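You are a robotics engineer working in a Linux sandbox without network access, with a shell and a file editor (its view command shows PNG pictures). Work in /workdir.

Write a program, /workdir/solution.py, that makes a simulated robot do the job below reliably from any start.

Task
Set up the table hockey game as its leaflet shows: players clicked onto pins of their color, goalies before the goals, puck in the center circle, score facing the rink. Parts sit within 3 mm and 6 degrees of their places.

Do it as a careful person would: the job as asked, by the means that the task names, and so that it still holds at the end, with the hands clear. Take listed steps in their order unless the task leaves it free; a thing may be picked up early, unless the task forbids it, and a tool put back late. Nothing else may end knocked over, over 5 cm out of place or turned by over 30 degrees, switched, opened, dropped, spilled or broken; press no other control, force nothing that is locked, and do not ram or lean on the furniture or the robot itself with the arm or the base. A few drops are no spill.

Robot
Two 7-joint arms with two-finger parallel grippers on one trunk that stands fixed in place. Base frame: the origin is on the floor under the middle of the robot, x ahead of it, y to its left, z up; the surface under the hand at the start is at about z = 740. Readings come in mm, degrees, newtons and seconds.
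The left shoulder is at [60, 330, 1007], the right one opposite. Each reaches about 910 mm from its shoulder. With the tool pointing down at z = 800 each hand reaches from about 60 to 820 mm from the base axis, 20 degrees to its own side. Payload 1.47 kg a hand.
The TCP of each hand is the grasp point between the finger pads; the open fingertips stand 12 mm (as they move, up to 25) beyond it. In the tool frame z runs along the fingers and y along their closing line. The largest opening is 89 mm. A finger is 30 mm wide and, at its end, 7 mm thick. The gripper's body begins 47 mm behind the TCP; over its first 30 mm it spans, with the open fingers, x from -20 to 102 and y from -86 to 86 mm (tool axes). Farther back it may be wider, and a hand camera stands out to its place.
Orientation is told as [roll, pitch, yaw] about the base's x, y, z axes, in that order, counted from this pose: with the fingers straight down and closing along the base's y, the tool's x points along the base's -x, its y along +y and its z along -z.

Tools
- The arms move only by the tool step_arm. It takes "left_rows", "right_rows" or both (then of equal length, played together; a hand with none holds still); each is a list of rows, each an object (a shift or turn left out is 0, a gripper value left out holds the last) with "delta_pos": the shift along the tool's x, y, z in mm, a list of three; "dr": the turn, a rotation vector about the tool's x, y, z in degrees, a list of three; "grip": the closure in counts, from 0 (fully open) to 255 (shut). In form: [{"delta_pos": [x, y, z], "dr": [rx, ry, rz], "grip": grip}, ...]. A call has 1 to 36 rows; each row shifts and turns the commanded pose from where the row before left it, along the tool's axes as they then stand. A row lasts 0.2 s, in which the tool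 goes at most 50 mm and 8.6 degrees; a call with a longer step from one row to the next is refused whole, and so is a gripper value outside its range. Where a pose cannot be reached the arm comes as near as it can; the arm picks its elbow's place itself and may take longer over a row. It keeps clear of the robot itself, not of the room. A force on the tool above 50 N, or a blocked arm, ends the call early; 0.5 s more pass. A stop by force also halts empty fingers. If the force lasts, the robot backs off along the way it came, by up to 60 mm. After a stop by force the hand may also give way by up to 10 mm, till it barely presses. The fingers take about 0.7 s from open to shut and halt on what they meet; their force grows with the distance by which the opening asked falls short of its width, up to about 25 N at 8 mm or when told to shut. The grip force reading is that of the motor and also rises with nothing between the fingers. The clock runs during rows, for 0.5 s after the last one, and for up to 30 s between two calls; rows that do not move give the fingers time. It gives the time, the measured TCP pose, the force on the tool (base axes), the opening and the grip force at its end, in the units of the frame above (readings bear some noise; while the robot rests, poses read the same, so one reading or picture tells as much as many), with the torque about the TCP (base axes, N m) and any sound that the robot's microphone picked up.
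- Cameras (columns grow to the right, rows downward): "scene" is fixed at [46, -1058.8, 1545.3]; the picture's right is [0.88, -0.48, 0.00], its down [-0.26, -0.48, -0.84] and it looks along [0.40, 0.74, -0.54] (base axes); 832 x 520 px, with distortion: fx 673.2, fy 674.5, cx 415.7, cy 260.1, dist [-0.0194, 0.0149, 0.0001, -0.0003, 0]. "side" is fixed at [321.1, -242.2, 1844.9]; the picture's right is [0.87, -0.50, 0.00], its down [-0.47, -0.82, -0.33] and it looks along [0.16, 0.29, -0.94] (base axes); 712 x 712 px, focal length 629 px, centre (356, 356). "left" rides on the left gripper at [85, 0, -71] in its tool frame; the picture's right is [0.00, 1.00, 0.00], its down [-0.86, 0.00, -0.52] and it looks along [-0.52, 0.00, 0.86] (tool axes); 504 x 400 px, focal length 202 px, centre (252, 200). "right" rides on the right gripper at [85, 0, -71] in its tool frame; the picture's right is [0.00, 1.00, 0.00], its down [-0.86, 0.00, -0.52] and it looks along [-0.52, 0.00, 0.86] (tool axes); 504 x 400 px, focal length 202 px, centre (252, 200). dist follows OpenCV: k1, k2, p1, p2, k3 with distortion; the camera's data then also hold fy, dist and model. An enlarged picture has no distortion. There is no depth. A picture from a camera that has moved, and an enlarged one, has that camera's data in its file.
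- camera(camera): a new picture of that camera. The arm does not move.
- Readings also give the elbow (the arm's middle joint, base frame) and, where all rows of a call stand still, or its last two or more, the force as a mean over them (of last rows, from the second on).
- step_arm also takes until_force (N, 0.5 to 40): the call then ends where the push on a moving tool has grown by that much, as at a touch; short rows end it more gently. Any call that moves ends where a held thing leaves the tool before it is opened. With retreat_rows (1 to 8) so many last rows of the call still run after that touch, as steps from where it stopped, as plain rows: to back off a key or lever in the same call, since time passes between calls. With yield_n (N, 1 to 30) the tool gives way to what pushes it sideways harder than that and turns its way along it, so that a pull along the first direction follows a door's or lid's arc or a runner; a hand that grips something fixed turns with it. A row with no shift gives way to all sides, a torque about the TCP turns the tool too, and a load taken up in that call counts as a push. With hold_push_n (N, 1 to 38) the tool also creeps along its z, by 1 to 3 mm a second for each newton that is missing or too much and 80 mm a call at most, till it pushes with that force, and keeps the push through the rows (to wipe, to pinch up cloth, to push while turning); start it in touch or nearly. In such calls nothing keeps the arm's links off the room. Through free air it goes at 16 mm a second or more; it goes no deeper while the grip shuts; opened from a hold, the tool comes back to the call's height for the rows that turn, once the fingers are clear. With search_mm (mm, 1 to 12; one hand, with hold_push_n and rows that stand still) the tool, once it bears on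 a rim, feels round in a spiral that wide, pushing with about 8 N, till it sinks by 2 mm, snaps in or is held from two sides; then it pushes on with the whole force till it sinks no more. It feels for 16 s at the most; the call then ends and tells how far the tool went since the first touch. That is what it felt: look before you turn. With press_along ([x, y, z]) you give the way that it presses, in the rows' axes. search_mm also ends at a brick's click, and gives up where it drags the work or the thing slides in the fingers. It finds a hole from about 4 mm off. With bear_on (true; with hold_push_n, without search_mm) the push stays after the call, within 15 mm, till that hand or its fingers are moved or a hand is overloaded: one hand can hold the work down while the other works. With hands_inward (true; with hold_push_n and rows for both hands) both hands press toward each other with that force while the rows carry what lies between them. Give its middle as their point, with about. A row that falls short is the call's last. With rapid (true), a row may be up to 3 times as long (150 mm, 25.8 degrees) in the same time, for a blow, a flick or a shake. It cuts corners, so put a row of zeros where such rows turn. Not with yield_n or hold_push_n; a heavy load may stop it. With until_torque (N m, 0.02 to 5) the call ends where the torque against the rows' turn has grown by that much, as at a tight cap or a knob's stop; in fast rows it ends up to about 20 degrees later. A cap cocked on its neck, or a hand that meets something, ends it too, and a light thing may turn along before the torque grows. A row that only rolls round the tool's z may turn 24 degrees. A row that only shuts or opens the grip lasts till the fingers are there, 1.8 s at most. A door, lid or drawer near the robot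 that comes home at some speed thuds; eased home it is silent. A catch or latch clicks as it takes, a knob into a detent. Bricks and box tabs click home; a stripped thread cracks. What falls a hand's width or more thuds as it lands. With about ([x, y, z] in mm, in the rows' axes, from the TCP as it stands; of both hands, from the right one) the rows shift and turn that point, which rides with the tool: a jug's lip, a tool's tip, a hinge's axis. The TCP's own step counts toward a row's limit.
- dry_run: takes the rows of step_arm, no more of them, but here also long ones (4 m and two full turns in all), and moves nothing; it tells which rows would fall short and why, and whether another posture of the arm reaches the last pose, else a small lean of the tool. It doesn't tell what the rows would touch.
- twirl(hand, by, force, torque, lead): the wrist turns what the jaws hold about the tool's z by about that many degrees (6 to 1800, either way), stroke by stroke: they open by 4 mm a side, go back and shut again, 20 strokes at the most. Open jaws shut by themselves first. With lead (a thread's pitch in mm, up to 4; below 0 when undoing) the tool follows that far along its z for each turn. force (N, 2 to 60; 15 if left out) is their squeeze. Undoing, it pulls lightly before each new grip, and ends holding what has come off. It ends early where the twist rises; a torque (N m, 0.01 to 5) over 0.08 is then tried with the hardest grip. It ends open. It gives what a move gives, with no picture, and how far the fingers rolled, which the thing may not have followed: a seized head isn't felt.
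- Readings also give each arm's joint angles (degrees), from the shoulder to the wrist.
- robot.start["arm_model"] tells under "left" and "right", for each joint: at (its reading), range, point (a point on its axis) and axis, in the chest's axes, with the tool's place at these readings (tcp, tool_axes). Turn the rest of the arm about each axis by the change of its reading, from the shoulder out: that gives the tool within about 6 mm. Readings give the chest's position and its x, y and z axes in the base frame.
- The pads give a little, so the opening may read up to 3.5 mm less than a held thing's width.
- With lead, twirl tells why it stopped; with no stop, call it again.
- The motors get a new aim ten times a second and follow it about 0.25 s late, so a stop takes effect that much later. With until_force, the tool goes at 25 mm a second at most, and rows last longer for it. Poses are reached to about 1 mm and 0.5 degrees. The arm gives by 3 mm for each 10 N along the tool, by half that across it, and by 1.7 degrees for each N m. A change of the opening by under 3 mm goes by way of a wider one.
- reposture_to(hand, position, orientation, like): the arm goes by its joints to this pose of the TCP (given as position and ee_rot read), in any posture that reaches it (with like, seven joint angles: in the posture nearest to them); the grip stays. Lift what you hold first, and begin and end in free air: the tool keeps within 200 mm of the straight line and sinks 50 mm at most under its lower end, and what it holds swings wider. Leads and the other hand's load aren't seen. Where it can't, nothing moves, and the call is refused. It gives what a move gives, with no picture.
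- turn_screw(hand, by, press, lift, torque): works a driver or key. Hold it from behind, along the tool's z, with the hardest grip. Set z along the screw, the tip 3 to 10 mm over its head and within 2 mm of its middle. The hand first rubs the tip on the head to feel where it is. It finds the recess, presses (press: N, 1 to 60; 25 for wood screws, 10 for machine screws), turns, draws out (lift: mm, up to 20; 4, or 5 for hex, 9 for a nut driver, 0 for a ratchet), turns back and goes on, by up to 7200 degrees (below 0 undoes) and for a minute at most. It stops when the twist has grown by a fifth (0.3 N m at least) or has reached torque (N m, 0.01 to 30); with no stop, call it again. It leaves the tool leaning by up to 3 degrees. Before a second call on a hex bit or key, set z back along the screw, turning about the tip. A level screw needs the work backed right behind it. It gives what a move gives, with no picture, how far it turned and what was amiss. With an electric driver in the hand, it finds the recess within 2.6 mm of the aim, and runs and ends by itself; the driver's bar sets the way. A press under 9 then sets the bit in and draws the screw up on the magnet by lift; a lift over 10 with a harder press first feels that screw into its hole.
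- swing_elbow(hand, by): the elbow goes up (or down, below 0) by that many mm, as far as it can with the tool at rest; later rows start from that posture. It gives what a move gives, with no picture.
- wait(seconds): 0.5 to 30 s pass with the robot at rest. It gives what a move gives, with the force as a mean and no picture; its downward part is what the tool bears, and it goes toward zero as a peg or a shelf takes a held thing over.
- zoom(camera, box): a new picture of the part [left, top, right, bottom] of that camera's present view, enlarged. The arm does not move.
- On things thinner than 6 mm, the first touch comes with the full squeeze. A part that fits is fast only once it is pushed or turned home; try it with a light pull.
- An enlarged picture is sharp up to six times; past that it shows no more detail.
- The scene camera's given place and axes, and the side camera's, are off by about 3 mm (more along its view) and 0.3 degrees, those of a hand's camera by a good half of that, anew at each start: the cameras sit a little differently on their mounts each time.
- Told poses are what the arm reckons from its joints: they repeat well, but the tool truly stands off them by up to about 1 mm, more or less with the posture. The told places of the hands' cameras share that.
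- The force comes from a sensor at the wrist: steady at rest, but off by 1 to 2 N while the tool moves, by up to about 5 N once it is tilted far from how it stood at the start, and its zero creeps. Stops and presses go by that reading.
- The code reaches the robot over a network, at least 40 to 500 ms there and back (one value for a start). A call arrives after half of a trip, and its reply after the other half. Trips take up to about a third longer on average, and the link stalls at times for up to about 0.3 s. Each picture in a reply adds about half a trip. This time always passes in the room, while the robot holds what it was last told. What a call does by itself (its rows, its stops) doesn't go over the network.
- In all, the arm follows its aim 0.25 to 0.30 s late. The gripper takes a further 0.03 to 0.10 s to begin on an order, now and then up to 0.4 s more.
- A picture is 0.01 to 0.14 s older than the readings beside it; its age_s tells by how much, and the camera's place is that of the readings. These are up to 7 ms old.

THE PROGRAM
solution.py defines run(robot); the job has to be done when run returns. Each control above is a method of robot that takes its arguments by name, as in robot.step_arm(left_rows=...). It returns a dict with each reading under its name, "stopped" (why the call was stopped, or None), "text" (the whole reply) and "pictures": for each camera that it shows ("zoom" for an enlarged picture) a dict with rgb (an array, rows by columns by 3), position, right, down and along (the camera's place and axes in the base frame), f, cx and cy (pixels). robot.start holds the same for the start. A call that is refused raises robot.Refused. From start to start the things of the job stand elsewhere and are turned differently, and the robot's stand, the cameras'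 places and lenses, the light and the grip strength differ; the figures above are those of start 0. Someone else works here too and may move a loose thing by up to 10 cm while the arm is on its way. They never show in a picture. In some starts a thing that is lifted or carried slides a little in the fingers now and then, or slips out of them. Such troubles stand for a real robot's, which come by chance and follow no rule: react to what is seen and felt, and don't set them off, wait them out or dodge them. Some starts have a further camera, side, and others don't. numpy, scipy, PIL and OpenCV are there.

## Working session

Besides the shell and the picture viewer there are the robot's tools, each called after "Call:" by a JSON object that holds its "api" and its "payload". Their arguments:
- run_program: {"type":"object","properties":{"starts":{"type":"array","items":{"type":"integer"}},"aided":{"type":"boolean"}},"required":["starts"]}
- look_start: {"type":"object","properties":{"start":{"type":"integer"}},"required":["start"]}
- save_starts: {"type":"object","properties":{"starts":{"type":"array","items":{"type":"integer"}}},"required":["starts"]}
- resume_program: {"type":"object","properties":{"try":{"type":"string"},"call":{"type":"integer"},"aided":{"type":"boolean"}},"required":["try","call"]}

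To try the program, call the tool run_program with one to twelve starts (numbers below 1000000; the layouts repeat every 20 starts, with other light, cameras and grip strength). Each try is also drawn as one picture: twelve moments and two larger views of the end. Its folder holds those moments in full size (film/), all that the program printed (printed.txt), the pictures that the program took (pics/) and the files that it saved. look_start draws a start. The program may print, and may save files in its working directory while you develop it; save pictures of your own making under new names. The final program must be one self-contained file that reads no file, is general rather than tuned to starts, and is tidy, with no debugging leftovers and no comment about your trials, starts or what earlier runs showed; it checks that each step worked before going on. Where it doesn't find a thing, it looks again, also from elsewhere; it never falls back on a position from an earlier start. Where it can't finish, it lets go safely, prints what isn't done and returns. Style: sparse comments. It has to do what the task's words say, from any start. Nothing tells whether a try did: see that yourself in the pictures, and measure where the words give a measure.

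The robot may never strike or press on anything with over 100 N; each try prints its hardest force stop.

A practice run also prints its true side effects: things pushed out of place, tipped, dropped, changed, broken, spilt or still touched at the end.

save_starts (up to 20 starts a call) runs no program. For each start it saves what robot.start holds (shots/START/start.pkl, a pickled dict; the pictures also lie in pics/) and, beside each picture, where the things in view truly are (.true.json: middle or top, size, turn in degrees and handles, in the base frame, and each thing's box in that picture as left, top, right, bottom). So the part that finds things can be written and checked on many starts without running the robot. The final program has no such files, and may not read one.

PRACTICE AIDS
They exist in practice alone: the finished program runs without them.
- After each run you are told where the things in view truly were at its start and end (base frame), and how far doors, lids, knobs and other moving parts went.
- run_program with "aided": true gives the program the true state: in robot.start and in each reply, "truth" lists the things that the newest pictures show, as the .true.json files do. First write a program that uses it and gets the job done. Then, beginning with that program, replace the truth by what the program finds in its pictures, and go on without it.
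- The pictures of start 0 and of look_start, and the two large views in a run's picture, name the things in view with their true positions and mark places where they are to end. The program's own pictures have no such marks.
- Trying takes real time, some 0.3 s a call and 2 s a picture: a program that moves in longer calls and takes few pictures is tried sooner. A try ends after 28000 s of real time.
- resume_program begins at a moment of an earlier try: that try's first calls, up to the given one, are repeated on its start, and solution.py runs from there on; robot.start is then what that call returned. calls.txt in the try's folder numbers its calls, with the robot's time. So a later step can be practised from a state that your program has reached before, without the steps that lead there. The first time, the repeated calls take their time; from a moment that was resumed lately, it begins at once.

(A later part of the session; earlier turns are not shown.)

Call:
{"api": "run_program", "payload": {"starts": [54,56,37,38,27,31,25,48], "aided": true}}

```text
start 54: the program ran to its end; ended at 1079 s after 726 calls; force stops 0; side effects: none; picture: runs/023_start54/film.png
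truly, at the start (base frame, mm): toy goal middle [490.0, 194.0, 759.0], turned -125.0 degrees; end screen middle [644.0, 255.0, 778.0], turned -86.0 degrees; scoreboard post middle [683.0, -405.0, 795.0], turned -90.0 degrees; toy goal middle [458.0, -339.0, 759.0], turned 114.0 degrees; end screen middle [594.0, 252.0, 778.0], turned -86.0 degrees; scoreboard post middle [683.0, -349.0, 795.0], turned -90.0 degrees; toy scoreboard middle [632.0, -385.0, 763.0], turned -88.0 degrees; toy puck middle [301.0, 111.0, 745.0], turned -38.0 degrees; purple toy goalie middle [502.0, 280.0, 772.0], turned -5.0 degrees; purple toy skater middle [326.0, -19.0, 772.0], turned 167.0 degrees; purple toy skater middle [739.0, 296.0, 772.0], turned -31.0 degrees; purple toy skater middle [365.0, 178.0, 772.0], turned 59.0 degrees; purple toy skater middle [412.0, 258.0, 772.0], turned 126.0 degrees; purple toy skater middle [341.0, 328.0, 772.0], turned -106.0 degrees; orange toy goalie middle [351.0, -197.0, 772.0], turned 63.0 degrees; orange toy skater middle [456.0, -508.0, 772.0], turned 101.0 degrees
truly, at the end (base frame, mm): toy goal middle [534.0, 220.0, 759.0], turned -124.0 degrees; end screen middle [520.0, 131.0, 799.0], turned -180.0 degrees; scoreboard post middle [683.0, -405.0, 795.0], turned -90.0 degrees; toy goal middle [458.0, -339.0, 759.0], turned 114.0 degrees; end screen middle [520.0, -271.0, 799.0], turned -180.0 degrees; scoreboard post middle [683.0, -349.0, 795.0], turned -90.0 degrees; toy scoreboard middle [632.0, -385.0, 763.0], turned -88.0 degrees; toy puck middle [301.0, 111.0, 745.0], turned -38.0 degrees; purple toy goalie middle [502.0, 280.0, 772.0], turned -5.0 degrees; purple toy skater middle [326.0, -19.0, 772.0], turned 167.0 degrees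; purple toy skater middle [739.0, 296.0, 772.0], turned -31.0 degrees; purple toy skater middle [365.0, 178.0, 772.0], turned 59.0 degrees; purple toy skater middle [412.0, 258.0, 772.0], turned 126.0 degrees; purple toy skater middle [341.0, 328.0, 772.0], turned -106.0 degrees; orange toy goalie middle [351.0, -197.0, 772.0], turned 63.0 degrees; orange toy skater middle [456.0, -508.0, 772.0], turned 101.0 degrees
Not done: goal, goal, purple goalie, purple skater, purple skater, purple skater, purple skater, purple skater, orange goalie, orange skater, orange skater, orange skater, orange skater, orange skater, puck, post, post, scoreboard

start 56: the program ran to its end; ended at 525 s after 286 calls; force stops 0; side effects: none; picture: runs/023_start56/film.png
truly, at the start (base frame, mm): toy goal middle [434.0, 270.0, 759.0], turned 166.0 degrees; end screen middle [565.0, 197.0, 778.0], turned -100.0 degrees; scoreboard post middle [673.0, -413.0, 795.0], turned -63.0 degrees; toy goal middle [477.0, -403.0, 759.0], turned -41.0 degrees; end screen middle [516.0, 205.0, 778.0], turned -100.0 degrees; scoreboard post middle [648.0, -363.0, 795.0], turned -63.0 degrees; toy scoreboard middle [558.0, -443.0, 763.0], turned -103.0 degrees; toy puck middle [253.0, 122.0, 745.0], turned 105.0 degrees; purple toy goalie middle [294.0, 56.0, 772.0], turned -25.0 degrees; purple toy skater middle [296.0, -32.0, 772.0], turned -130.0 degrees; purple toy skater middle [286.0, 233.0, 772.0], turned -28.0 degrees; purple toy skater middle [421.0, 174.0, 772.0], turned 164.0 degrees; purple toy skater middle [344.0, 132.0, 772.0], turned -125.0 degrees; purple toy skater middle [573.0, 314.0, 772.0], turned -31.0 degrees; orange toy goalie middle [619.0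, -548.0, 772.0], turned -75.0 degrees; orange toy skater middle [267.0, -159.0, 772.0], turned 174.0 degrees
truly, at the end (base frame, mm): toy goal middle [434.0, 270.0, 759.0], turned 166.0 degrees; end screen middle [470.0, 82.0, 799.0], turned 180.0 degrees; scoreboard post middle [673.0, -413.0, 795.0], turned -63.0 degrees; toy goal middle [477.0, -403.0, 759.0], turned -41.0 degrees; end screen middle [471.0, -322.0, 799.0], turned 0.0 degrees; scoreboard post middle [648.0, -363.0, 795.0], turned -63.0 degrees; toy scoreboard middle [558.0, -443.0, 763.0], turned -103.0 degrees; toy puck middle [253.0, 122.0, 745.0], turned 105.0 degrees; purple toy goalie middle [294.0, 56.0, 772.0], turned -25.0 degrees; purple toy skater middle [296.0, -32.0, 772.0], turned -130.0 degrees; purple toy skater middle [286.0, 233.0, 772.0], turned -28.0 degrees; purple toy skater middle [421.0, 174.0, 772.0], turned 164.0 degrees; purple toy skater middle [344.0, 132.0, 772.0], turned -125.0 degrees; purple toy skater middle [573.0, 314.0, 772.0], turned -31.0 degrees; orange toy goalie middle [619.0, -548.0, 772.0], turned -75.0 degrees; orange toy skater middle [267.0, -159.0, 772.0], turned 174.0 degrees
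Not done: goal, goal, purple goalie, purple skater, purple skater, purple skater, purple skater, purple skater, orange goalie, orange skater, orange skater, orange skater, orange skater, orange skater, puck, post, post, scoreboard

start 37: the program ran to its end; ended at 559 s after 289 calls; force stops 0; side effects: none; picture: runs/023_start37/film.png
truly, at the start (base frame, mm): toy goal middle [328.0, 375.0, 759.0], turned -75.0 degrees; end screen middle [631.0, 300.0, 778.0], turned -90.0 degrees; scoreboard post middle [593.0, -369.0, 795.0], turned -91.0 degrees; toy goal middle [720.0, -300.0, 759.0], turned 14.0 degrees; end screen middle [581.0, 300.0, 778.0], turned -90.0 degrees; scoreboard post middle [595.0, -313.0, 795.0], turned -91.0 degrees; toy scoreboard middle [500.0, -409.0, 763.0], turned 80.0 degrees; toy puck middle [719.0, 297.0, 745.0], turned 48.0 degrees; purple toy goalie middle [286.0, 161.0, 772.0], turned -158.0 degrees; purple toy skater middle [328.0, 247.0, 772.0], turned -127.0 degrees; purple toy skater middle [517.0, 309.0, 772.0], turned 42.0 degrees; purple toy skater middle [428.0, 372.0, 772.0], turned 128.0 degrees; purple toy skater middle [435.0, 295.0, 772.0], turned 164.0 degrees; purple toy skater middle [390.0, 242.0, 772.0], turned -33.0 degrees; orange toy goalie middle [743.0, -372.0, 772.0], turned -98.0 degrees; orange toy skater middle [308.0, -218.0, 772.0], turned -53.0 degrees
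truly, at the end (base frame, mm): toy goal middle [328.0, 375.0, 759.0], turned -75.0 degrees; end screen middle [470.0, 173.0, 799.0], turned 0.0 degrees; scoreboard post middle [593.0, -369.0, 795.0], turned -91.0 degrees; toy goal middle [720.0, -300.0, 759.0], turned 14.0 degrees; end screen middle [511.0, -218.0, 820.0], turned 2.0 degrees; scoreboard post middle [595.0, -313.0, 795.0], turned -91.0 degrees; toy scoreboard middle [500.0, -409.0, 763.0], turned 80.0 degrees; toy puck middle [719.0, 297.0, 745.0], turned 48.0 degrees; purple toy goalie middle [286.0, 161.0, 772.0], turned -158.0 degrees; purple toy skater middle [328.0, 247.0, 772.0], turned -127.0 degrees; purple toy skater middle [517.0, 309.0, 772.0], turned 42.0 degrees; purple toy skater middle [428.0, 372.0, 772.0], turned 128.0 degrees; purple toy skater middle [435.0, 295.0, 772.0], turned 164.0 degrees; purple toy skater middle [390.0, 242.0, 772.0], turned -33.0 degrees; orange toy goalie middle [743.0, -372.0, 772.0], turned -98.0 degrees; orange toy skater middle [308.0, -218.0, 772.0], turned -53.0 degrees
Not done: goal, goal, purple goalie, purple skater, purple skater, purple skater, purple skater, purple skater, orange goalie, orange skater, orange skater, orange skater, orange skater, orange skater, puck, post, post, scoreboard

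start 38: the program ran to its end; ended at 556 s after 330 calls; force stops 0; side effects: none; picture: runs/023_start38/film.png
truly, at the start (base frame, mm): toy goal middle [286.0, 0.0, 759.0], turned 48.0 degrees; end screen middle [667.0, 259.0, 778.0], turned -101.0 degrees; scoreboard post middle [573.0, -423.0, 795.0], turned -86.0 degrees; toy goal middle [637.0, -181.0, 759.0], turned -173.0 degrees; end screen middle [618.0, 268.0, 778.0], turned -101.0 degrees; scoreboard post middle [569.0, -367.0, 795.0], turned -86.0 degrees; toy scoreboard middle [315.0, -462.0, 763.0], turned -174.0 degrees; toy puck middle [439.0, 177.0, 745.0], turned -113.0 degrees; purple toy goalie middle [338.0, 301.0, 772.0], turned 24.0 degrees; purple toy skater middle [337.0, 236.0, 772.0], turned -171.0 degrees; purple toy skater middle [534.0, 389.0, 772.0], turned -105.0 degrees; purple toy skater middle [275.0, 319.0, 772.0], turned -137.0 degrees; purple toy skater middle [283.0, 382.0, 772.0], turned 130.0 degrees; purple toy skater middle [436.0, 333.0, 772.0], turned 108.0 degrees; orange toy goalie middle [668.0, -451.0, 772.0], turned -174.0 degrees; orange toy skater middle [648.0, -351.0, 772.0], turned 100.0 degrees
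truly, at the end (base frame, mm): toy goal middle [286.0, 0.0, 759.0], turned 48.0 degrees; end screen middle [470.0, 132.0, 799.0], turned -180.0 degrees; scoreboard post middle [573.0, -423.0, 795.0], turned -86.0 degrees; toy goal middle [637.0, -181.0, 759.0], turned -173.0 degrees; end screen middle [472.0, -271.0, 806.0], turned 0.0 degrees; scoreboard post middle [569.0, -367.0, 795.0], turned -86.0 degrees; toy scoreboard middle [315.0, -462.0, 763.0], turned -174.0 degrees; toy puck middle [439.0, 177.0, 745.0], turned -113.0 degrees; purple toy goalie middle [338.0, 301.0, 772.0], turned 24.0 degrees; purple toy skater middle [337.0, 236.0, 772.0], turned -171.0 degrees; purple toy skater middle [534.0, 389.0, 772.0], turned -105.0 degrees; purple toy skater middle [275.0, 319.0, 772.0], turned -137.0 degrees; purple toy skater middle [283.0, 382.0, 772.0], turned 130.0 degrees; purple toy skater middle [436.0, 333.0, 772.0], turned 108.0 degrees; orange toy goalie middle [668.0, -451.0, 772.0], turned -174.0 degrees; orange toy skater middle [648.0, -351.0, 772.0], turned 100.0 degrees
Not done: goal, goal, purple goalie, purple skater, purple skater, purple skater, purple skater, purple skater, orange goalie, orange skater, orange skater, orange skater, orange skater, orange skater, puck, post, post, scoreboard

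start 27: the program ran to its end; ended at 659 s after 408 calls; force stops 0; side effects: none; picture: runs/023_start27/film.png
truly, at the start (base frame, mm): toy goal middle [763.0, 241.0, 759.0], turned -16.0 degrees; end screen middle [677.0, 206.0, 778.0], turned -75.0 degrees; scoreboard post middle [771.0, -479.0, 795.0], turned -121.0 degrees; toy goal middle [494.0, -394.0, 759.0], turned 127.0 degrees; end screen middle [629.0, 193.0, 778.0], turned -75.0 degrees; scoreboard post middle [799.0, -431.0, 795.0], turned -121.0 degrees; toy scoreboard middle [591.0, -420.0, 763.0], turned -77.0 degrees; toy puck middle [425.0, 268.0, 745.0], turned -24.0 degrees; purple toy goalie middle [478.0, 261.0, 772.0], turned -43.0 degrees; purple toy skater middle [530.0, 196.0, 772.0], turned 162.0 degrees; purple toy skater middle [536.0, 136.0, 772.0], turned 156.0 degrees; purple toy skater middle [473.0, 141.0, 772.0], turned 111.0 degrees; purple toy skater middle [406.0, 53.0, 772.0], turned 150.0 degrees; purple toy skater middle [454.0, 206.0, 772.0], turned 106.0 degrees; orange toy goalie middle [653.0, -504.0, 772.0], turned 107.0 degrees; orange toy skater middle [733.0, -197.0, 772.0], turned -73.0 degrees
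truly, at the end (base frame, mm): toy goal middle [763.0, 241.0, 759.0], turned -16.0 degrees; end screen middle [570.0, -322.0, 806.0], turned 0.0 degrees; scoreboard post middle [771.0, -479.0, 795.0], turned -121.0 degrees; toy goal middle [494.0, -394.0, 759.0], turned 127.0 degrees; end screen middle [570.0, 82.0, 799.0], turned 180.0 degrees; scoreboard post middle [799.0, -431.0, 795.0], turned -121.0 degrees; toy scoreboard middle [591.0, -420.0, 763.0], turned -77.0 degrees; toy puck middle [425.0, 268.0, 745.0], turned -24.0 degrees; purple toy goalie middle [478.0, 261.0, 772.0], turned -43.0 degrees; purple toy skater middle [530.0, 196.0, 772.0], turned 162.0 degrees; purple toy skater middle [536.0, 136.0, 772.0], turned 156.0 degrees; purple toy skater middle [473.0, 141.0, 772.0], turned 111.0 degrees; purple toy skater middle [406.0, 53.0, 772.0], turned 150.0 degrees; purple toy skater middle [454.0, 206.0, 772.0], turned 106.0 degrees; orange toy goalie middle [653.0, -504.0, 772.0], turned 107.0 degrees; orange toy skater middle [733.0, -197.0, 772.0], turned -73.0 degrees
Not done: goal, goal, purple goalie, purple skater, purple skater, purple skater, purple skater, purple skater, orange goalie, orange skater, orange skater, orange skater, orange skater, orange skater, puck, post, post, scoreboard

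start 31: the program ran to its end; ended at 699 s after 432 calls; force stops 0; side effects: none; picture: runs/023_start31/film.png
truly, at the start (base frame, mm): toy goal middle [548.0, 320.0, 759.0], turned -169.0 degrees; end screen middle [715.0, 274.0, 778.0], turned -118.0 degrees; scoreboard post middle [705.0, -464.0, 795.0], turned -81.0 degrees; toy goal middle [579.0, -369.0, 759.0], turned -82.0 degrees; end screen middle [671.0, 298.0, 778.0], turned -118.0 degrees; scoreboard post middle [697.0, -408.0, 795.0], turned -81.0 degrees; toy scoreboard middle [640.0, -405.0, 763.0], turned -90.0 degrees; toy puck middle [466.0, 330.0, 745.0], turned -78.0 degrees; purple toy goalie middle [399.0, 91.0, 772.0], turned 92.0 degrees; purple toy skater middle [483.0, 261.0, 772.0], turned 155.0 degrees; purple toy skater middle [369.0, 230.0, 772.0], turned -171.0 degrees; purple toy skater middle [459.0, 176.0, 772.0], turned -169.0 degrees; purple toy skater middle [406.0, -33.0, 772.0], turned -175.0 degrees; purple toy skater middle [388.0, 349.0, 772.0], turned -69.0 degrees; orange toy goalie middle [511.0, -406.0, 772.0], turned -175.0 degrees; orange toy skater middle [400.0, -131.0, 772.0], turned -71.0 degrees
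truly, at the end (base frame, mm): toy goal middle [548.0, 320.0, 759.0], turned -169.0 degrees; end screen middle [570.0, -271.0, 799.0], turned 0.0 degrees; scoreboard post middle [705.0, -464.0, 795.0], turned -81.0 degrees; toy goal middle [579.0, -369.0, 759.0], turned -82.0 degrees; end screen middle [570.0, 132.0, 799.0], turned 180.0 degrees; scoreboard post middle [697.0, -408.0, 795.0], turned -81.0 degrees; toy scoreboard middle [640.0, -405.0, 763.0], turned -90.0 degrees; toy puck middle [466.0, 330.0, 745.0], turned -78.0 degrees; purple toy goalie middle [399.0, 91.0, 772.0], turned 92.0 degrees; purple toy skater middle [483.0, 261.0, 772.0], turned 155.0 degrees; purple toy skater middle [369.0, 230.0, 772.0], turned -171.0 degrees; purple toy skater middle [459.0, 176.0, 772.0], turned -169.0 degrees; purple toy skater middle [406.0, -33.0, 772.0], turned -175.0 degrees; purple toy skater middle [388.0, 349.0, 772.0], turned -69.0 degrees; orange toy goalie middle [511.0, -406.0, 772.0], turned -175.0 degrees; orange toy skater middle [400.0, -131.0, 772.0], turned -71.0 degrees
Not done: goal, goal, purple goalie, purple skater, purple skater, purple skater, purple skater, purple skater, orange goalie, orange skater, orange skater, orange skater, orange skater, orange skater, puck, post, post, scoreboard

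start 25: the program ran to its end; ended at 415 s after 250 calls; force stops 0; side effects: none; picture: runs/023_start25/film.png
truly, at the start (base frame, mm): toy goal middle [310.0, 310.0, 759.0], turned 163.0 degrees; end screen middle [625.0, 366.0, 778.0], turned -74.0 degrees; scoreboard post middle [555.0, -333.0, 795.0], turned -90.0 degrees; toy goal middle [493.0, -345.0, 759.0], turned -14.0 degrees; end screen middle [577.0, 353.0, 778.0], turned -74.0 degrees; scoreboard post middle [555.0, -277.0, 795.0], turned -90.0 degrees; toy scoreboard middle [395.0, -413.0, 763.0], turned -4.0 degrees; toy puck middle [480.0, 279.0, 745.0], turned 146.0 degrees; purple toy goalie middle [584.0, 183.0, 772.0], turned -66.0 degrees; purple toy skater middle [379.0, 420.0, 772.0], turned -93.0 degrees; purple toy skater middle [241.0, 349.0, 772.0], turned 119.0 degrees; purple toy skater middle [240.0, 429.0, 772.0], turned 129.0 degrees; purple toy skater middle [240.0, 55.0, 772.0], turned -23.0 degrees; purple toy skater middle [225.0, 200.0, 772.0], turned -42.0 degrees; orange toy goalie middle [610.0, -408.0, 772.0], turned -131.0 degrees; orange toy skater middle [435.0, -236.0, 772.0], turned -158.0 degrees
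truly, at the end (base frame, mm): toy goal middle [310.0, 310.0, 759.0], turned 163.0 degrees; end screen middle [420.0, 232.0, 799.0], turned 0.0 degrees; scoreboard post middle [555.0, -333.0, 795.0], turned -90.0 degrees; toy goal middle [493.0, -345.0, 759.0], turned -14.0 degrees; end screen middle [420.0, -171.0, 799.0], turned -180.0 degrees; scoreboard post middle [555.0, -277.0, 795.0], turned -90.0 degrees; toy scoreboard middle [395.0, -413.0, 763.0], turned -4.0 degrees; toy puck middle [480.0, 279.0, 745.0], turned 146.0 degrees; purple toy goalie middle [584.0, 183.0, 772.0], turned -66.0 degrees; purple toy skater middle [379.0, 420.0, 772.0], turned -93.0 degrees; purple toy skater middle [241.0, 349.0, 772.0], turned 119.0 degrees; purple toy skater middle [240.0, 429.0, 772.0], turned 129.0 degrees; purple toy skater middle [240.0, 55.0, 772.0], turned -23.0 degrees; purple toy skater middle [225.0, 200.0, 772.0], turned -42.0 degrees; orange toy goalie middle [610.0, -408.0, 772.0], turned -131.0 degrees; orange toy skater middle [435.0, -236.0, 772.0], turned -158.0 degrees
Not done: goal, goal, purple goalie, purple skater, purple skater, purple skater, purple skater, purple skater, orange goalie, orange skater, orange skater, orange skater, orange skater, orange skater, puck, post, post, scoreboard

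start 48: the program ran to its end; ended at 582 s after 340 calls; force stops 0; side effects: none; picture: runs/023_start48/film.png
truly, at the start (base frame, mm): toy goal middle [598.0, 157.0, 759.0], turned -122.0 degrees; end screen middle [729.0, 183.0, 778.0], turned -97.0 degrees; scoreboard post middle [719.0, -490.0, 795.0], turned -89.0 degrees; toy goal middle [825.0, -470.0, 759.0], turned -19.0 degrees; end screen middle [679.0, 189.0, 778.0], turned -97.0 degrees; scoreboard post middle [718.0, -434.0, 795.0], turned -89.0 degrees; toy scoreboard middle [653.0, -514.0, 763.0], turned 102.0 degrees; toy puck middle [514.0, 234.0, 745.0], turned -97.0 degrees; purple toy goalie middle [582.0, 266.0, 772.0], turned -154.0 degrees; purple toy skater middle [371.0, 255.0, 772.0], turned 160.0 degrees; purple toy skater middle [399.0, 91.0, 772.0], turned 153.0 degrees; purple toy skater middle [471.0, 81.0, 772.0], turned -14.0 degrees; purple toy skater middle [436.0, 173.0, 772.0], turned 25.0 degrees; purple toy skater middle [429.0, 225.0, 772.0], turned 78.0 degrees; orange toy goalie middle [418.0, -589.0, 772.0], turned 136.0 degrees; orange toy skater middle [440.0, -438.0, 772.0], turned -145.0 degrees
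truly, at the end (base frame, mm): toy goal middle [598.0, 157.0, 759.0], turned -122.0 degrees; end screen middle [571.0, -371.0, 799.0], turned 0.0 degrees; scoreboard post middle [719.0, -490.0, 795.0], turned -89.0 degrees; toy goal middle [825.0, -470.0, 759.0], turned -19.0 degrees; end screen middle [570.0, 32.0, 799.0], turned -180.0 degrees; scoreboard post middle [718.0, -434.0, 795.0], turned -89.0 degrees; toy scoreboard middle [653.0, -514.0, 763.0], turned 102.0 degrees; toy puck middle [514.0, 234.0, 745.0], turned -97.0 degrees; purple toy goalie middle [582.0, 266.0, 772.0], turned -154.0 degrees; purple toy skater middle [371.0, 255.0, 772.0], turned 160.0 degrees; purple toy skater middle [399.0, 91.0, 772.0], turned 153.0 degrees; purple toy skater middle [471.0, 81.0, 772.0], turned -14.0 degrees; purple toy skater middle [436.0, 173.0, 772.0], turned 25.0 degrees; purple toy skater middle [429.0, 225.0, 772.0], turned 78.0 degrees; orange toy goalie middle [418.0, -589.0, 772.0], turned 136.0 degrees; orange toy skater middle [440.0, -438.0, 772.0], turned -145.0 degrees
Not done: goal, goal, purple goalie, purple skater, purple skater, purple skater, purple skater, purple skater, orange goalie, orange skater, orange skater, orange skater, orange skater, orange skater, puck, post, post, scoreboard
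```

```bash
cd /workdir; for s in 54 56 37 38 27 31 25 48; do echo "== $s"; grep -E "MOVE|RIM|ACROSS|ALONG|seat|SETBACK|measure_load" runs/023_start$s/trace.txt | sed -E 's/ +/ /g; s/from .* grip//; s/fit measure_load end screen//' | cut -c1-110; done
```

```text
== 54
 81 115.8 MOVE end screen left cost 0.0  [ 0. 0. 67.7] spin 0 tilt 0 w 6.0 (22, 16) 0s
 89 164.8  v 47 [-0.2 -0.1 0.1 -0. 0.5 0. ] 0.81
 92 170.5 RIM 0.04931255826841152 [0.1 0.4 0.6]
 126 218.1 ACROSS 0 -4.440892098500626e-16 0.7999999999999994 3
 159 261.5 ALONG 4.440892098500626e-16 4.440892098500626e-16 1
 161 265.8 seat True [ 1. -0.6 -0.3] 5.4
 164 268.4 MOVE end screen left cost 3.1  [ 6.8 0. 65.8] spin 0 tilt 30 w 6.0 (22, 16) 0s
 172 284.6  v 50 [-0.3 0. 0.1 0. -0.7 -0.3] 0.69
 175 290.6 RIM -0.000975935521523752 [ 1.2 -0.6 2.6]
 209 338.1 ACROSS 0 0.39999999999999947 0.39999999999999947 1
 242 385.3 ALONG -1.7999999999999998 -0.5999999999999996 3
 244 389.7 seat False [ 1.1 -1.4 -0.8] 5.4
 249 393.9  v 51 [-0.3 0.3 0.1 -0. -0.8 -0.4] 0.72
 252 399.9 RIM -0.5158468151719262 [ 0.3 -0.6 2.3]
 286 446.1 ACROSS 0 -0.40000000000000036 -0.40000000000000036 1
 319 493.2 ALONG 4.440892098500626e-16 0.6000000000000005 2
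 321 497.8 seat False [ 0.1 -1.2 -1.2] 6.1
 326 501.9  v 52 [-0.3 0.3 0.1 -0. -0.9 -0.4] 0.68
 329 508.4 RIM -0.8379728618535864 [ 0.6 -0.7 2.6]
 363 554.3 ACROSS 0 -0.8000000000000003 -0.40000000000000036 2
 396 599.5 ALONG -0.5999999999999996 -0.5999999999999996 1
 398 603.9 seat False [ 0.6 -1.1 -1.3] 5.4
 403 608.2  v 53 [-0.3 -0.2 0.1 0. -1.1 -0.1] 0.68
 406 614.3 RIM -0.9621851925292049 [ 0.7 -0.1 1.7]
 440 663.4 ACROSS 0 -1.2000000000000002 1.1999999999999993 6
 473 709.4 ALONG -0.5999999999999996 1.200000000000001 3
 475 714.0 seat False [ 0.1 -1.4 -1.3] 6.1
 480 721.7  v 54 [-0.3 0.4 0.1 0. -0.8 -0.3] 0.80
 482 725.8 seat True [ 1. 0. -0.5] 6.1
 485 728.4 MOVE end screen left cost 4.3  [-6.8 0. 65.8] spin 0 tilt 30 w 6.0 (22, 16) 0s
 493 743.5  v 57 [ 1.2 -0.2 0.2 0.6 0.7 -0.1] 0.71
 496 749.1 RIM -0.01643340861312481 [ 0.7 -0.1 1.9]
 530 795.7 ACROSS 0 -1.2000000000000002 0.7999999999999994 4
 563 840.7 ALONG -1.1999999999999997 4.440892098500626e-16 3
 565 845.1 seat False [ 0.6 -0.7 -0.2] 5.4
 570 849.4  v 58 [ 0.4 0.1 -0.2 0.3 1.3 -0.1] 0.70
 573 855.5 RIM 0.3132426241277244 [ 0.8 -0.4 1.8]
 607 903.6 ACROSS 0 -1.2000000000000002 0.7999999999999994 5
 640 950.2 ALONG -1.1999999999999997 4.440892098500626e-16 3
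 642 954.6 seat False [ 1.6 -0.3 -0.5] 5.4
 647 959.0  v 59 [ 0.2 -0. 0. 0.5 2.5 -0. ] 0.66
 650 964.8 RIM 0.42015110397289845 [ 0.7 -0.5 1.5]
 684 1012.4 ACROSS 0 -0.40000000000000036 0.39999999999999947 3
 717 1059.3 ALONG -1.1999999999999997 4.440892098500626e-16 3
 719 1064.1 seat True [ 0.6 -1.2 0.2] 6.1
== 56
 82 138.5 MOVE end screen left cost 0.0  [ 0. 0. 67.7] spin 0 tilt 0 w 6.0 (22, 16) 0s
 90 189.8  v 47 [-0.7 0.1 0.1 -0.2 0.8 -0. ] 0.76
 93 196.4 RIM 0.4896424305859455 [ 0.3 0. -0.1]
 127 249.0 ACROSS 0 0.39999999999999947 0.7999999999999994 2
 160 301.1 ALONG -1.7999999999999998 -0.5999999999999996 3
 162 305.8 seat True [ 0.8 -0.5 -0.1] 5.8
 165 308.9 MOVE end screen right cost 1.6  [-2.4 0. 67.5] spin 0 tilt 10 w 6.0 (22, 16) 0s
 176 342.5  v 50 [-1.1 -0.2 0.1 0.1 1.3 0.5] 0.72
 179 348.8 RIM 1.4691773401641512 [-0.8 -0.1 1.2]
 246 455.4 ACROSS 1.3 -4.440892098500626e-16 1.1999999999999993 3
 279 510.0 ALONG 1.200000000000001 1.200000000000001 1
 281 514.4 seat True [ 0. -0.2 0.8] 5.8
== 37
 83 164.5 MOVE end screen left cost 0.0  [ 0. 0. 67.7] spin 0 tilt 0 w 6.0 (22, 16) 0s
 91 217.8  v 47 [-0.8 -0.2 0.1 0.5 0.1 -0.3] 0.72
 94 225.3 RIM -0.478846098214035 [-0.2 0.5 0.3]
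 128 283.0 ACROSS 0 0.7999999999999994 0.7999999999999994 1
 161 339.7 ALONG -1.1999999999999997 -1.1999999999999997 1
 163 344.9 seat True [ 0.3 -0.2 -0.6] 5.6
 166 348.4 MOVE end screen left cost 0.7  [ 0. 0. 67.7] spin 0 tilt 0 w 6.0 (22, 16) 0s
 175 368.5  v 50 [ 0. -0.3 -0. -0.1 -0.8 -0.7] 0.21
 180 376.1 RIM 10.224664648009366 [-0.4 3. 1.5]
 283 541.5 seat True [-2.8 -0.5 -0.3] 6.4
== 38
 84 132.9 MOVE end screen left cost 0.0  [ 0. 0. 67.7] spin 0 tilt 0 w 6.0 (22, 16) 0s
 92 183.0  v 48 [-0.9 0. -0.1 0.4 0.7 -0.2] 0.80
 95 189.2 RIM 0.054473797259106504 [-0.1 0.1 0.8]
 129 238.4 ACROSS 0 -0.40000000000000036 1.5999999999999992 4
 162 286.5 ALONG -0.5999999999999996 4.440892098500626e-16 2
 164 291.0 seat True [ 0.6 -0.8 -0.4] 5.6
 167 293.8 MOVE end screen left cost 2.0  [ 4.7 0. 66.9] spin 0 tilt 20 w 6.0 (22, 16) 0s
 175 310.7  v 51 [-0.2 -0.5 0.2 -0. 0.6 -0.1] 0.73
 178 317.1 RIM 0.2518534146273623 [0. 0.2 1. ]
 212 369.4 ACROSS 0 -0.40000000000000036 1.1999999999999993 4
 245 419.5 ALONG 4.440892098500626e-16 1.200000000000001 3
 247 424.1 seat False [ 0.1 -0.7 -2.2] 5.6
 252 428.5  v 52 [-0.5 -0.2 0.1 -0. -0.6 -0.1] 0.81
 255 435.3 RIM -0.9670468715195284 [0.1 0.1 1. ]
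 289 486.6 ACROSS 0 -4.440892098500626e-16 -4.440892098500626e-16 1
 322 537.1 ALONG -1.1999999999999997 1.8000000000000007 4
 325 543.4 seat True [-0.4 -0.8 9.2] 5.6
== 27
 82 119.0 MOVE end screen left cost 0.0  [ 0. 0. 67.7] spin 0 tilt 0 w 6.0 (22, 16) 0s
 90 168.3  v 47 [ 0.3 -0.4 -0. 0.1 0.9 -0.1] 0.79
 93 174.0 RIM 0.08980757126482786 [ 0.1 -0.3 0. ]
 127 223.2 ACROSS 0 0.39999999999999947 0.39999999999999947 1
 160 270.3 ALONG -1.1999999999999997 -0.5999999999999996 2
 163 275.8 seat True [-0.6 -0.8 9.3] 5.7
 166 278.4 MOVE end screen right cost 0.2  [ 0. 0. 67.7] spin 0 tilt 0 w 6.0 (22, 16) 0s
 178 315.4  v 50 [-2.3 -0.3 -0. -0.1 -1.2 0.2] 0.66
 181 322.0 RIM -1.8242332364499134 [ 0.1 -0.2 0.6]
 215 369.4 ACROSS 0 -1.6 0.39999999999999947 6
 248 418.8 ALONG -3.0 3.000000000000001 11
 250 423.5 seat True [ 1.5 0.4 -0.8] 5.7
 253 426.1 MOVE end screen left cost 0.2  [ 0. 0. 67.7] spin 0 tilt 0 w 6.0 (22, 16) 0s
 263 450.3  v 53 [ 2.2 0.1 0.1 -0.2 0.5 -0. ] 0.78
 266 455.5 RIM 4.395244700461717 [0.2 0. 0.3]
 366 592.3 ACROSS -1.3 0.39999999999999947 1.5999999999999992 3
 399 638.6 ALONG -2.4 -1.7999999999999998 2
 402 644.4 seat True [ 0.5 -0.1 3.6] 5.7
== 31
 82 123.3 MOVE end screen left cost 0.0  [ 0. 0. 67.7] spin 0 tilt 0 w 6.0 (22, 16) 0s
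 91 175.6  v 47 [-0.6 0.4 0.2 0.6 0.4 -0. ] 0.71
 94 182.2 RIM -1.153227791242557 [-0.6 0.1 1. ]
 194 322.6 ACROSS -1.3 -4.440892098500626e-16 1.5999999999999992 5
 227 369.6 ALONG -1.1999999999999997 -0.5999999999999996 2
 229 374.4 seat True [ 0.1 -0.2 -1.5] 5.5
 232 377.1 MOVE end screen right cost 0.9  [ 0. 0. 67.7] spin 0 tilt 0 w 6.0 (22, 16) 0s
 243 402.4  v 50 [ 0. 0.7 0.2 0.3 0.5 -0.1] 0.74
 246 408.5 RIM 0.5009777670744597 [-0.2 0. 0.5]
 280 454.7 ACROSS 0 0.7999999999999994 0.7999999999999994 1
 313 501.5 ALONG -1.1999999999999997 -0.5999999999999996 2
 315 505.9 seat True [-0.1 0.1 0.3] 5.5
 318 508.6 MOVE end screen left cost 0.2  [ 0. 0. 67.7] spin 0 tilt 0 w 6.0 (22, 16) 0s
 331 541.2  v 53 [ 0.2 -0.3 0.1 0.1 -1.8 0.5] 0.48
 333 544.1 seat False [ 3.5 -0.7 23.7] 6.0
 337 547.6  v 54 [ 0.1 0.3 0.1 0.1 -1. -0.1] 0.72
 341 559.5 seat True [ 4.5 -0.8 1.7] 6.0
 344 562.3 MOVE end screen left cost 0.7  [ 0. 0. 67.7] spin 0 tilt 0 w 6.0 (22, 16) 0s
 346 563.9 MOVE end screen left cost 0.7  [ 0. 0. 67.7] spin 0 tilt 0 w 6.0 (22, 16) 0s
 354 575.9  v 58 [-0.4 0.2 0. -0.5 0.1 -0. ] 0.78
 357 582.6 RIM -0.5846073788985677 [ 0.2 -0.2 0.7]
 391 632.0 ACROSS 0 1.1999999999999993 1.5999999999999992 2
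 424 679.5 ALONG -0.5999999999999996 0.6000000000000005 3
 427 685.4 seat True [ 0.8 -0.4 4.3] 5.5
== 25
 81 120.5 MOVE end screen left cost 0.0  [ 0. 0. 67.7] spin 0 tilt 0 w 6.0 (22, 16) 0s
 89 169.2  v 47 [-0.5 0.4 -0.1 0.2 0.3 -0.1] 0.68
 92 175.4 RIM -0.3049276478269576 [0. 0.1 1.1]
 126 223.9 ACROSS 0 -4.440892098500626e-16 1.5999999999999992 4
 161 273.9 seat True [-0. -0.1 -0.3] 5.7
 164 276.6 MOVE end screen left cost 0.0  [ 0. 0. 67.7] spin 0 tilt 0 w 6.0 (22, 16) 0s
 172 292.6  v 50 [ 1. 0.3 -0. 0.4 0.7 -0.3] 0.76
 175 298.6 RIM 0.6610002858730013 [0.2 0.3 0.9]
 209 346.5 ACROSS 0 -4.440892098500626e-16 0.7999999999999994 2
 242 396.1 ALONG -1.1999999999999997 -0.5999999999999996 2
 244 400.6 seat True [ 0.8 -1. 1. ] 5.7
== 48
 81 122.2 MOVE end screen left cost 0.0  [ 0. 0. 67.7] spin 0 tilt 0 w 6.0 (22, 16) 0s
 89 172.6  v 47 [-0.5 0.1 -0.1 -0.2 1. 0. ] 0.83
 92 178.6 RIM 0.4503357643797017 [ 0.4 -0.1 -0.3]
 126 228.4 ACROSS 0 1.5999999999999992 1.5999999999999992 1
 159 277.9 ALONG -1.7999999999999998 -0.5999999999999996 2
 161 282.5 seat True [ 1.3 -0.8 -0.6] 5.6
 164 285.2 MOVE end screen right cost 0.2  [ 0. 0. 67.7] spin 0 tilt 0 w 6.0 (22, 16) 0s
 176 322.5  v 50 [-0.6 -0. 0.2 -0.3 1.1 -0. ] 0.87
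 179 328.5 RIM 1.4870409170830499 [-1.1 0.3 0.5]
 213 378.1 ACROSS 0 -1.6 0.7999999999999994 7
 246 423.9 ALONG -0.5999999999999996 4.440892098500626e-16 2
 249 429.6 seat True [-0.1 -0.1 4.3] 5.6
 252 432.3 MOVE end screen left cost 0.2  [ 0. 0. 67.7] spin 0 tilt 0 w 6.0 (22, 16) 0s
 262 457.0  v 53 [-1. -0.3 -0.1 -0.1 1. 0.1] 0.85
 265 462.9 RIM 0.05350971370000934 [ 0.3 -0.1 0.4]
 299 512.5 ACROSS 0 0.7999999999999994 1.5999999999999992 2
 332 562.5 ALONG -1.7999999999999998 4.440892098500626e-16 4
 334 567.1 seat True [ 0.8 -0.7 -0.5] 5.6
```

```bash
cd /workdir; grep -E "PROBE|RIM" runs/023_start38/trace.txt | cut -c13-130 | head -70
```

```text
RIM 0.054473797259106504 [-0.1  0.1  0.8]
PROBE 0.0 -2.0 ok=0 from 0.04 -2.61 at -0.06 -2.71 -0.05 F 0.0 0.1 0.6 T 0.01 0.02 -0.01 (469, 128, 814, 1)
PROBE 0.0 -1.6 ok=0 from 0.24 -1.71 at 0.44 -2.01 0.15 F 0.2 0.1 0.5 T -0.02 0.06 -0.01 (470, 129, 814, 1)
PROBE 0.0 -1.2 ok=0 from 0.44 -0.91 at 0.34 -1.11 -0.55 F -0.2 0.2 0.8 T 0.01 0.01 -0.01 (470, 130, 813, 0)
PROBE 0.0 -0.8 ok=0 from -0.06 -1.01 at -0.16 -1.21 0.05 F -0.1 -0.1 0.5 T -0.04 0.00 0.02 (470, 130, 814, 1)
PROBE 0.0 -0.4 ok=1 from 0.04 -0.71 at 0.34 0.19 -3.45 F 0.2 0.8 0.1 T -0.02 0.01 -0.01 (470, 131, 810, 1)
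PROBE 0.0 -0.0 ok=0 from 0.24 -0.11 at -0.16 -0.21 -1.55 F -0.2 0.3 0.1 T 0.00 -0.03 -0.01 (469, 131, 812, 1)
PROBE 0.0 0.4 ok=1 from 0.44 0.09 at -0.06 -0.11 -3.05 F -0.1 0.1 -0.2 T 0.00 -0.03 0.00 (469, 131, 811, 1)
PROBE 0.0 0.8 ok=0 from 0.44 1.29 at 0.34 0.49 -0.15 F 0.0 0.2 -0.1 T -0.03 0.01 0.01 (470, 132, 813, 1)
PROBE 0.0 1.2 ok=1 from 0.44 1.59 at -0.16 0.99 -3.35 F -0.3 -1.3 -0.4 T -0.06 -0.03 -0.04 (469, 132, 810, 0)
PROBE 0.0 1.6 ok=1 from -0.36 1.89 at -0.46 1.29 -3.35 F -0.7 -1.6 0.1 T -0.17 0.01 -0.02 (469, 132, 810, 1)
PROBE 0.0 2.0 ok=0 from 0.04 2.19 at 0.14 2.29 -0.05 F 0.3 -0.2 0.7 T 0.03 0.04 0.01 (470, 133, 813, 1)
PROBE -3.0 0.7 ok=0 from -3.56 1.19 at -2.96 1.19 -0.15 F -0.1 -0.1 0.9 T -0.01 0.00 0.01 (466, 132, 814, 1)
PROBE -2.4 0.7 ok=0 from -2.16 0.79 at -2.36 0.89 0.25 F -0.1 0.4 0.6 T -0.01 0.06 0.01 (467, 132, 814, 1)
PROBE -1.8 0.7 ok=0 from -0.96 0.39 at -1.76 0.09 -0.15 F -0.1 -0.2 0.6 T 0.05 0.00 0.00 (468, 131, 813, 0)
PROBE -1.2 0.7 ok=0 from -1.16 1.09 at -0.76 0.59 -1.45 F 0.5 -0.1 -0.1 T -0.05 -0.04 0.01 (469, 132, 812, 1)
PROBE -0.6 0.7 ok=1 from -0.46 0.59 at -0.46 0.79 -3.25 F 1.3 -0.4 0.1 T -0.02 -0.07 0.03 (469, 132, 810, 1)
PROBE 0.0 0.7 ok=1 from -0.76 0.79 at -0.56 0.59 -3.15 F -0.1 -0.1 0.0 T 0.00 0.00 0.00 (469, 132, 811, 1)
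PROBE 0.6 0.7 ok=0 from 0.94 0.79 at 0.44 0.29 -2.25 F -1.7 0.1 2.0 T -0.01 0.01 0.00 (470, 132, 811, 1)
PROBE 1.2 0.7 ok=0 from 0.74 0.59 at 1.44 0.69 -1.05 F 0.1 0.0 0.7 T -0.04 0.00 -0.02 (471, 132, 812, 1)
PROBE 1.8 0.7 ok=0 from 1.74 0.79 at 1.84 0.19 -1.35 F -0.4 0.0 0.8 T 0.03 -0.04 0.00 (472, 132, 812, 1)
PROBE 2.4 0.7 ok=0 from 2.44 1.09 at 2.34 0.89 -1.15 F -0.4 0.4 1.1 T -0.05 -0.03 0.00 (472, 132, 812, 1)
PROBE 3.0 0.7 ok=0 from 2.24 0.79 at 2.74 0.59 -0.75 F 0.1 -0.5 1.2 T 0.00 0.07 0.02 (472, 132, 813, 1)
RIM 0.2518534146273623 [0.  0.2 1. ]
PROBE 0.0 -2.0 ok=0 from -0.43 -2.28 at 0.07 -2.28 0.15 F 0.0 -0.1 0.9 T -0.01 -0.09 -0.01 (470, -274, 814, 1)
PROBE 0.0 -1.6 ok=0 from 0.07 -1.38 at 0.57 -1.88 0.05 F 0.3 -0.1 1.0 T -0.01 -0.05 -0.02 (470, -274, 814, 1)
PROBE 0.0 -1.2 ok=0 from 0.07 -0.78 at 0.17 -1.48 -0.15 F 0.4 0.0 0.3 T 0.03 0.00 0.03 (470, -273, 813, 0)
PROBE 0.0 -0.8 ok=0 from -0.43 -0.58 at 0.37 0.02 -2.55 F 0.4 -0.1 -0.5 T 0.07 -0.07 0.01 (470, -272, 811, 1)
PROBE 0.0 -0.4 ok=1 from -0.23 -0.38 at 0.27 -0.28 -3.25 F 0.1 0.3 0.0 T -0.01 0.02 -0.03 (470, -272, 810, 1)
PROBE 0.0 -0.0 ok=1 from 0.47 0.02 at 0.27 0.02 -2.85 F 0.2 0.3 -0.1 T -0.03 -0.04 -0.01 (470, -271, 811, 1)
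PROBE 0.0 0.4 ok=1 from -0.03 0.22 at 0.37 0.12 -2.75 F 0.2 0.0 0.2 T -0.01 -0.01 0.01 (470, -271, 811, 1)
PROBE 0.0 0.8 ok=1 from -0.23 0.52 at 0.17 1.02 -2.05 F 0.8 -0.1 1.6 T -0.01 0.04 -0.01 (470, -271, 811, 1)
PROBE 0.0 1.2 ok=1 from 0.17 1.12 at -0.03 0.82 -3.05 F 0.7 -0.4 0.1 T -0.05 -0.03 -0.03 (470, -271, 810, 1)
PROBE 0.0 1.6 ok=0 from 0.17 2.22 at 0.27 1.72 0.25 F 0.0 0.1 0.9 T -0.02 -0.06 -0.01 (470, -270, 813, 1)
PROBE 0.0 2.0 ok=0 from 0.07 2.22 at -0.03 1.62 -1.65 F 0.7 -0.6 1.2 T -0.02 0.00 0.00 (470, -271, 812, 1)
PROBE -3.0 0.3 ok=0 from -3.33 0.92 at -3.13 0.62 -1.05 F 0.3 -0.1 1.2 T -0.01 0.09 0.01 (467, -271, 812, 1)
PROBE -2.4 0.3 ok=0 from -2.23 0.22 at -2.43 0.32 -0.95 F 0.3 -0.1 0.6 T -0.01 0.03 0.01 (467, -271, 812, 1)
PROBE -1.8 0.3 ok=0 from -2.33 0.62 at -1.73 -0.08 -1.05 F 0.0 0.1 0.4 T 0.01 0.06 0.00 (468, -272, 812, 1)
PROBE -1.2 0.3 ok=0 from -1.23 0.32 at -1.13 0.02 -0.95 F 0.5 -0.3 1.3 T 0.02 0.10 0.02 (469, -272, 812, 1)
PROBE -0.6 0.3 ok=0 from -0.13 0.02 at -1.03 0.22 -1.15 F 0.1 0.1 1.4 T -0.01 0.06 0.02 (469, -272, 812, 1)
PROBE 0.0 0.3 ok=1 from 0.17 0.12 at 0.27 0.12 -3.45 F 0.3 -0.2 -0.1 T 0.04 0.03 0.02 (470, -271, 810, 1)
PROBE 0.6 0.3 ok=1 from 1.37 0.52 at 0.57 0.52 -4.25 F 0.2 -0.1 0.2 T -0.01 0.04 0.01 (470, -271, 809, 1)
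PROBE 1.2 0.3 ok=1 from 1.17 0.82 at 1.07 0.52 -3.55 F -0.2 0.4 -0.2 T -0.09 0.00 -0.01 (471, -271, 810, 1)
PROBE 1.8 0.3 ok=0 from 2.47 0.42 at 1.27 0.32 -0.55 F -0.9 -0.1 0.3 T 0.00 -0.03 -0.01 (471, -271, 813, 1)
PROBE 2.4 0.3 ok=0 from 3.07 0.22 at 2.37 0.12 -0.25 F 0.4 -0.3 0.6 T -0.01 -0.06 0.00 (472, -272, 813, 0)
PROBE 3.0 0.3 ok=0 from 3.07 0.02 at 3.27 -0.18 -0.15 F 0.2 -0.4 1.0 T 0.04 -0.05 0.02 (473, -272, 813, 0)
RIM -0.9670468715195284 [0.1 0.1 1. ]
PROBE 0.0 -2.0 ok=0 from -0.60 -1.75 at -0.10 -2.15 -1.57 F 0.2 0.0 1.1 T -0.02 0.04 0.01 (470, -273, 814, 1)
PROBE 0.0 -1.6 ok=0 from -0.20 -1.75 at -0.30 -1.95 -0.87 F -0.1 -0.1 0.6 T 0.00 0.01 0.00 (470, -273, 814, 2)
PROBE 0.0 -1.2 ok=0 from 0.10 -1.15 at 0.20 -0.85 -1.07 F -0.1 -0.3 1.4 T 0.01 0.04 -0.01 (471, -273, 814, 1)
PROBE 0.0 -0.8 ok=0 from 0.10 -0.85 at 0.30 -0.25 -1.97 F -0.1 0.3 0.1 T 0.02 0.00 -0.02 (471, -272, 813, 2)
PROBE 0.0 -0.4 ok=0 from -0.80 -0.75 at -0.20 -0.25 -2.87 F -0.4 0.6 -0.3 T 0.06 -0.05 -0.02 (470, -272, 813, 1)
PROBE 0.0 -0.0 ok=1 from -0.00 -0.35 at -0.00 -0.25 -3.67 F -0.1 0.0 -0.1 T -0.02 -0.03 -0.01 (471, -271, 812, 2)
PROBE 0.0 0.4 ok=0 from -0.00 -0.05 at -0.10 0.25 -3.87 F -0.2 0.1 0.2 T 0.00 0.02 -0.01 (470, -271, 811, 1)
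PROBE 0.0 0.8 ok=0 from 0.30 0.25 at -0.70 0.25 -2.27 F -0.3 -0.6 0.3 T 0.02 -0.01 0.05 (470, -271, 813, 2)
PROBE 0.0 1.2 ok=0 from 0.40 1.45 at -0.10 0.95 -3.77 F -0.3 -0.7 0.7 T -0.08 -0.02 -0.01 (471, -271, 812, 1)
PROBE 0.0 1.6 ok=0 from 0.30 1.55 at 0.20 1.15 -3.87 F -0.1 -0.6 0.5 T -0.07 -0.01 -0.02 (471, -271, 812, 2)
PROBE 0.0 2.0 ok=0 from -0.20 2.25 at -0.50 1.35 -4.07 F -0.3 -0.9 0.7 T -0.10 0.04 -0.07 (470, -271, 811, 2)
PROBE -3.0 -0.0 ok=0 from -2.70 0.95 at -2.50 0.35 -1.27 F 0.9 0.3 1.3 T -0.05 -0.01 -0.03 (468, -272, 814, 2)
PROBE -2.4 -0.0 ok=0 from -3.00 0.35 at -2.20 0.25 -1.37 F 0.2 0.3 1.0 T 0.02 0.05 -0.02 (468, -272, 814, 1)
PROBE -1.8 -0.0 ok=0 from -1.10 -0.45 at -1.60 -0.05 -2.07 F 0.0 0.3 -0.1 T 0.03 -0.06 -0.03 (469, -272, 813, 1)
PROBE -1.2 -0.0 ok=1 from -1.40 0.55 at -1.70 0.15 -4.57 F 0.0 0.1 0.0 T -0.01 -0.01 -0.01 (469, -271, 811, 1)
PROBE -0.6 -0.0 ok=0 from -0.40 -0.05 at -0.70 -0.35 -1.17 F 0.0 0.1 1.0 T -0.02 0.02 -0.02 (470, -272, 814, 1)
PROBE 0.0 -0.0 ok=1 from 0.60 0.05 at 0.70 0.15 -3.67 F 0.1 -0.1 1.3 T 0.02 -0.03 0.01 (471, -271, 812, 1)
PROBE 0.6 -0.0 ok=1 from 0.60 0.35 at 0.50 0.05 -3.77 F -0.5 -0.2 2.2 T 0.07 -0.08 0.04 (472, -271, 811, 2)
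PROBE 1.2 -0.0 ok=1 from 1.90 0.35 at 1.30 -0.05 -3.97 F 0.3 0.2 1.4 T -0.01 -0.02 0.00 (472, -271, 812, 2)
PROBE 1.8 -0.0 ok=1 from 1.80 0.05 at 1.80 -0.05 -3.67 F -0.1 0.2 0.4 T 0.02 -0.01 0.01 (472, -272, 812, 1)
PROBE 2.4 -0.0 ok=1 from 1.90 0.15 at 1.80 -0.05 -3.77 F -0.2 0.3 1.5 T 0.01 -0.07 -0.01 (473, -272, 812, 2)
PROBE 3.0 -0.0 ok=0 from 2.70 0.15 at 3.00 -0.05 -3.47 F -0.1 0.2 0.9 T -0.01 -0.04 -0.01 (473, -272, 812, 1)
```

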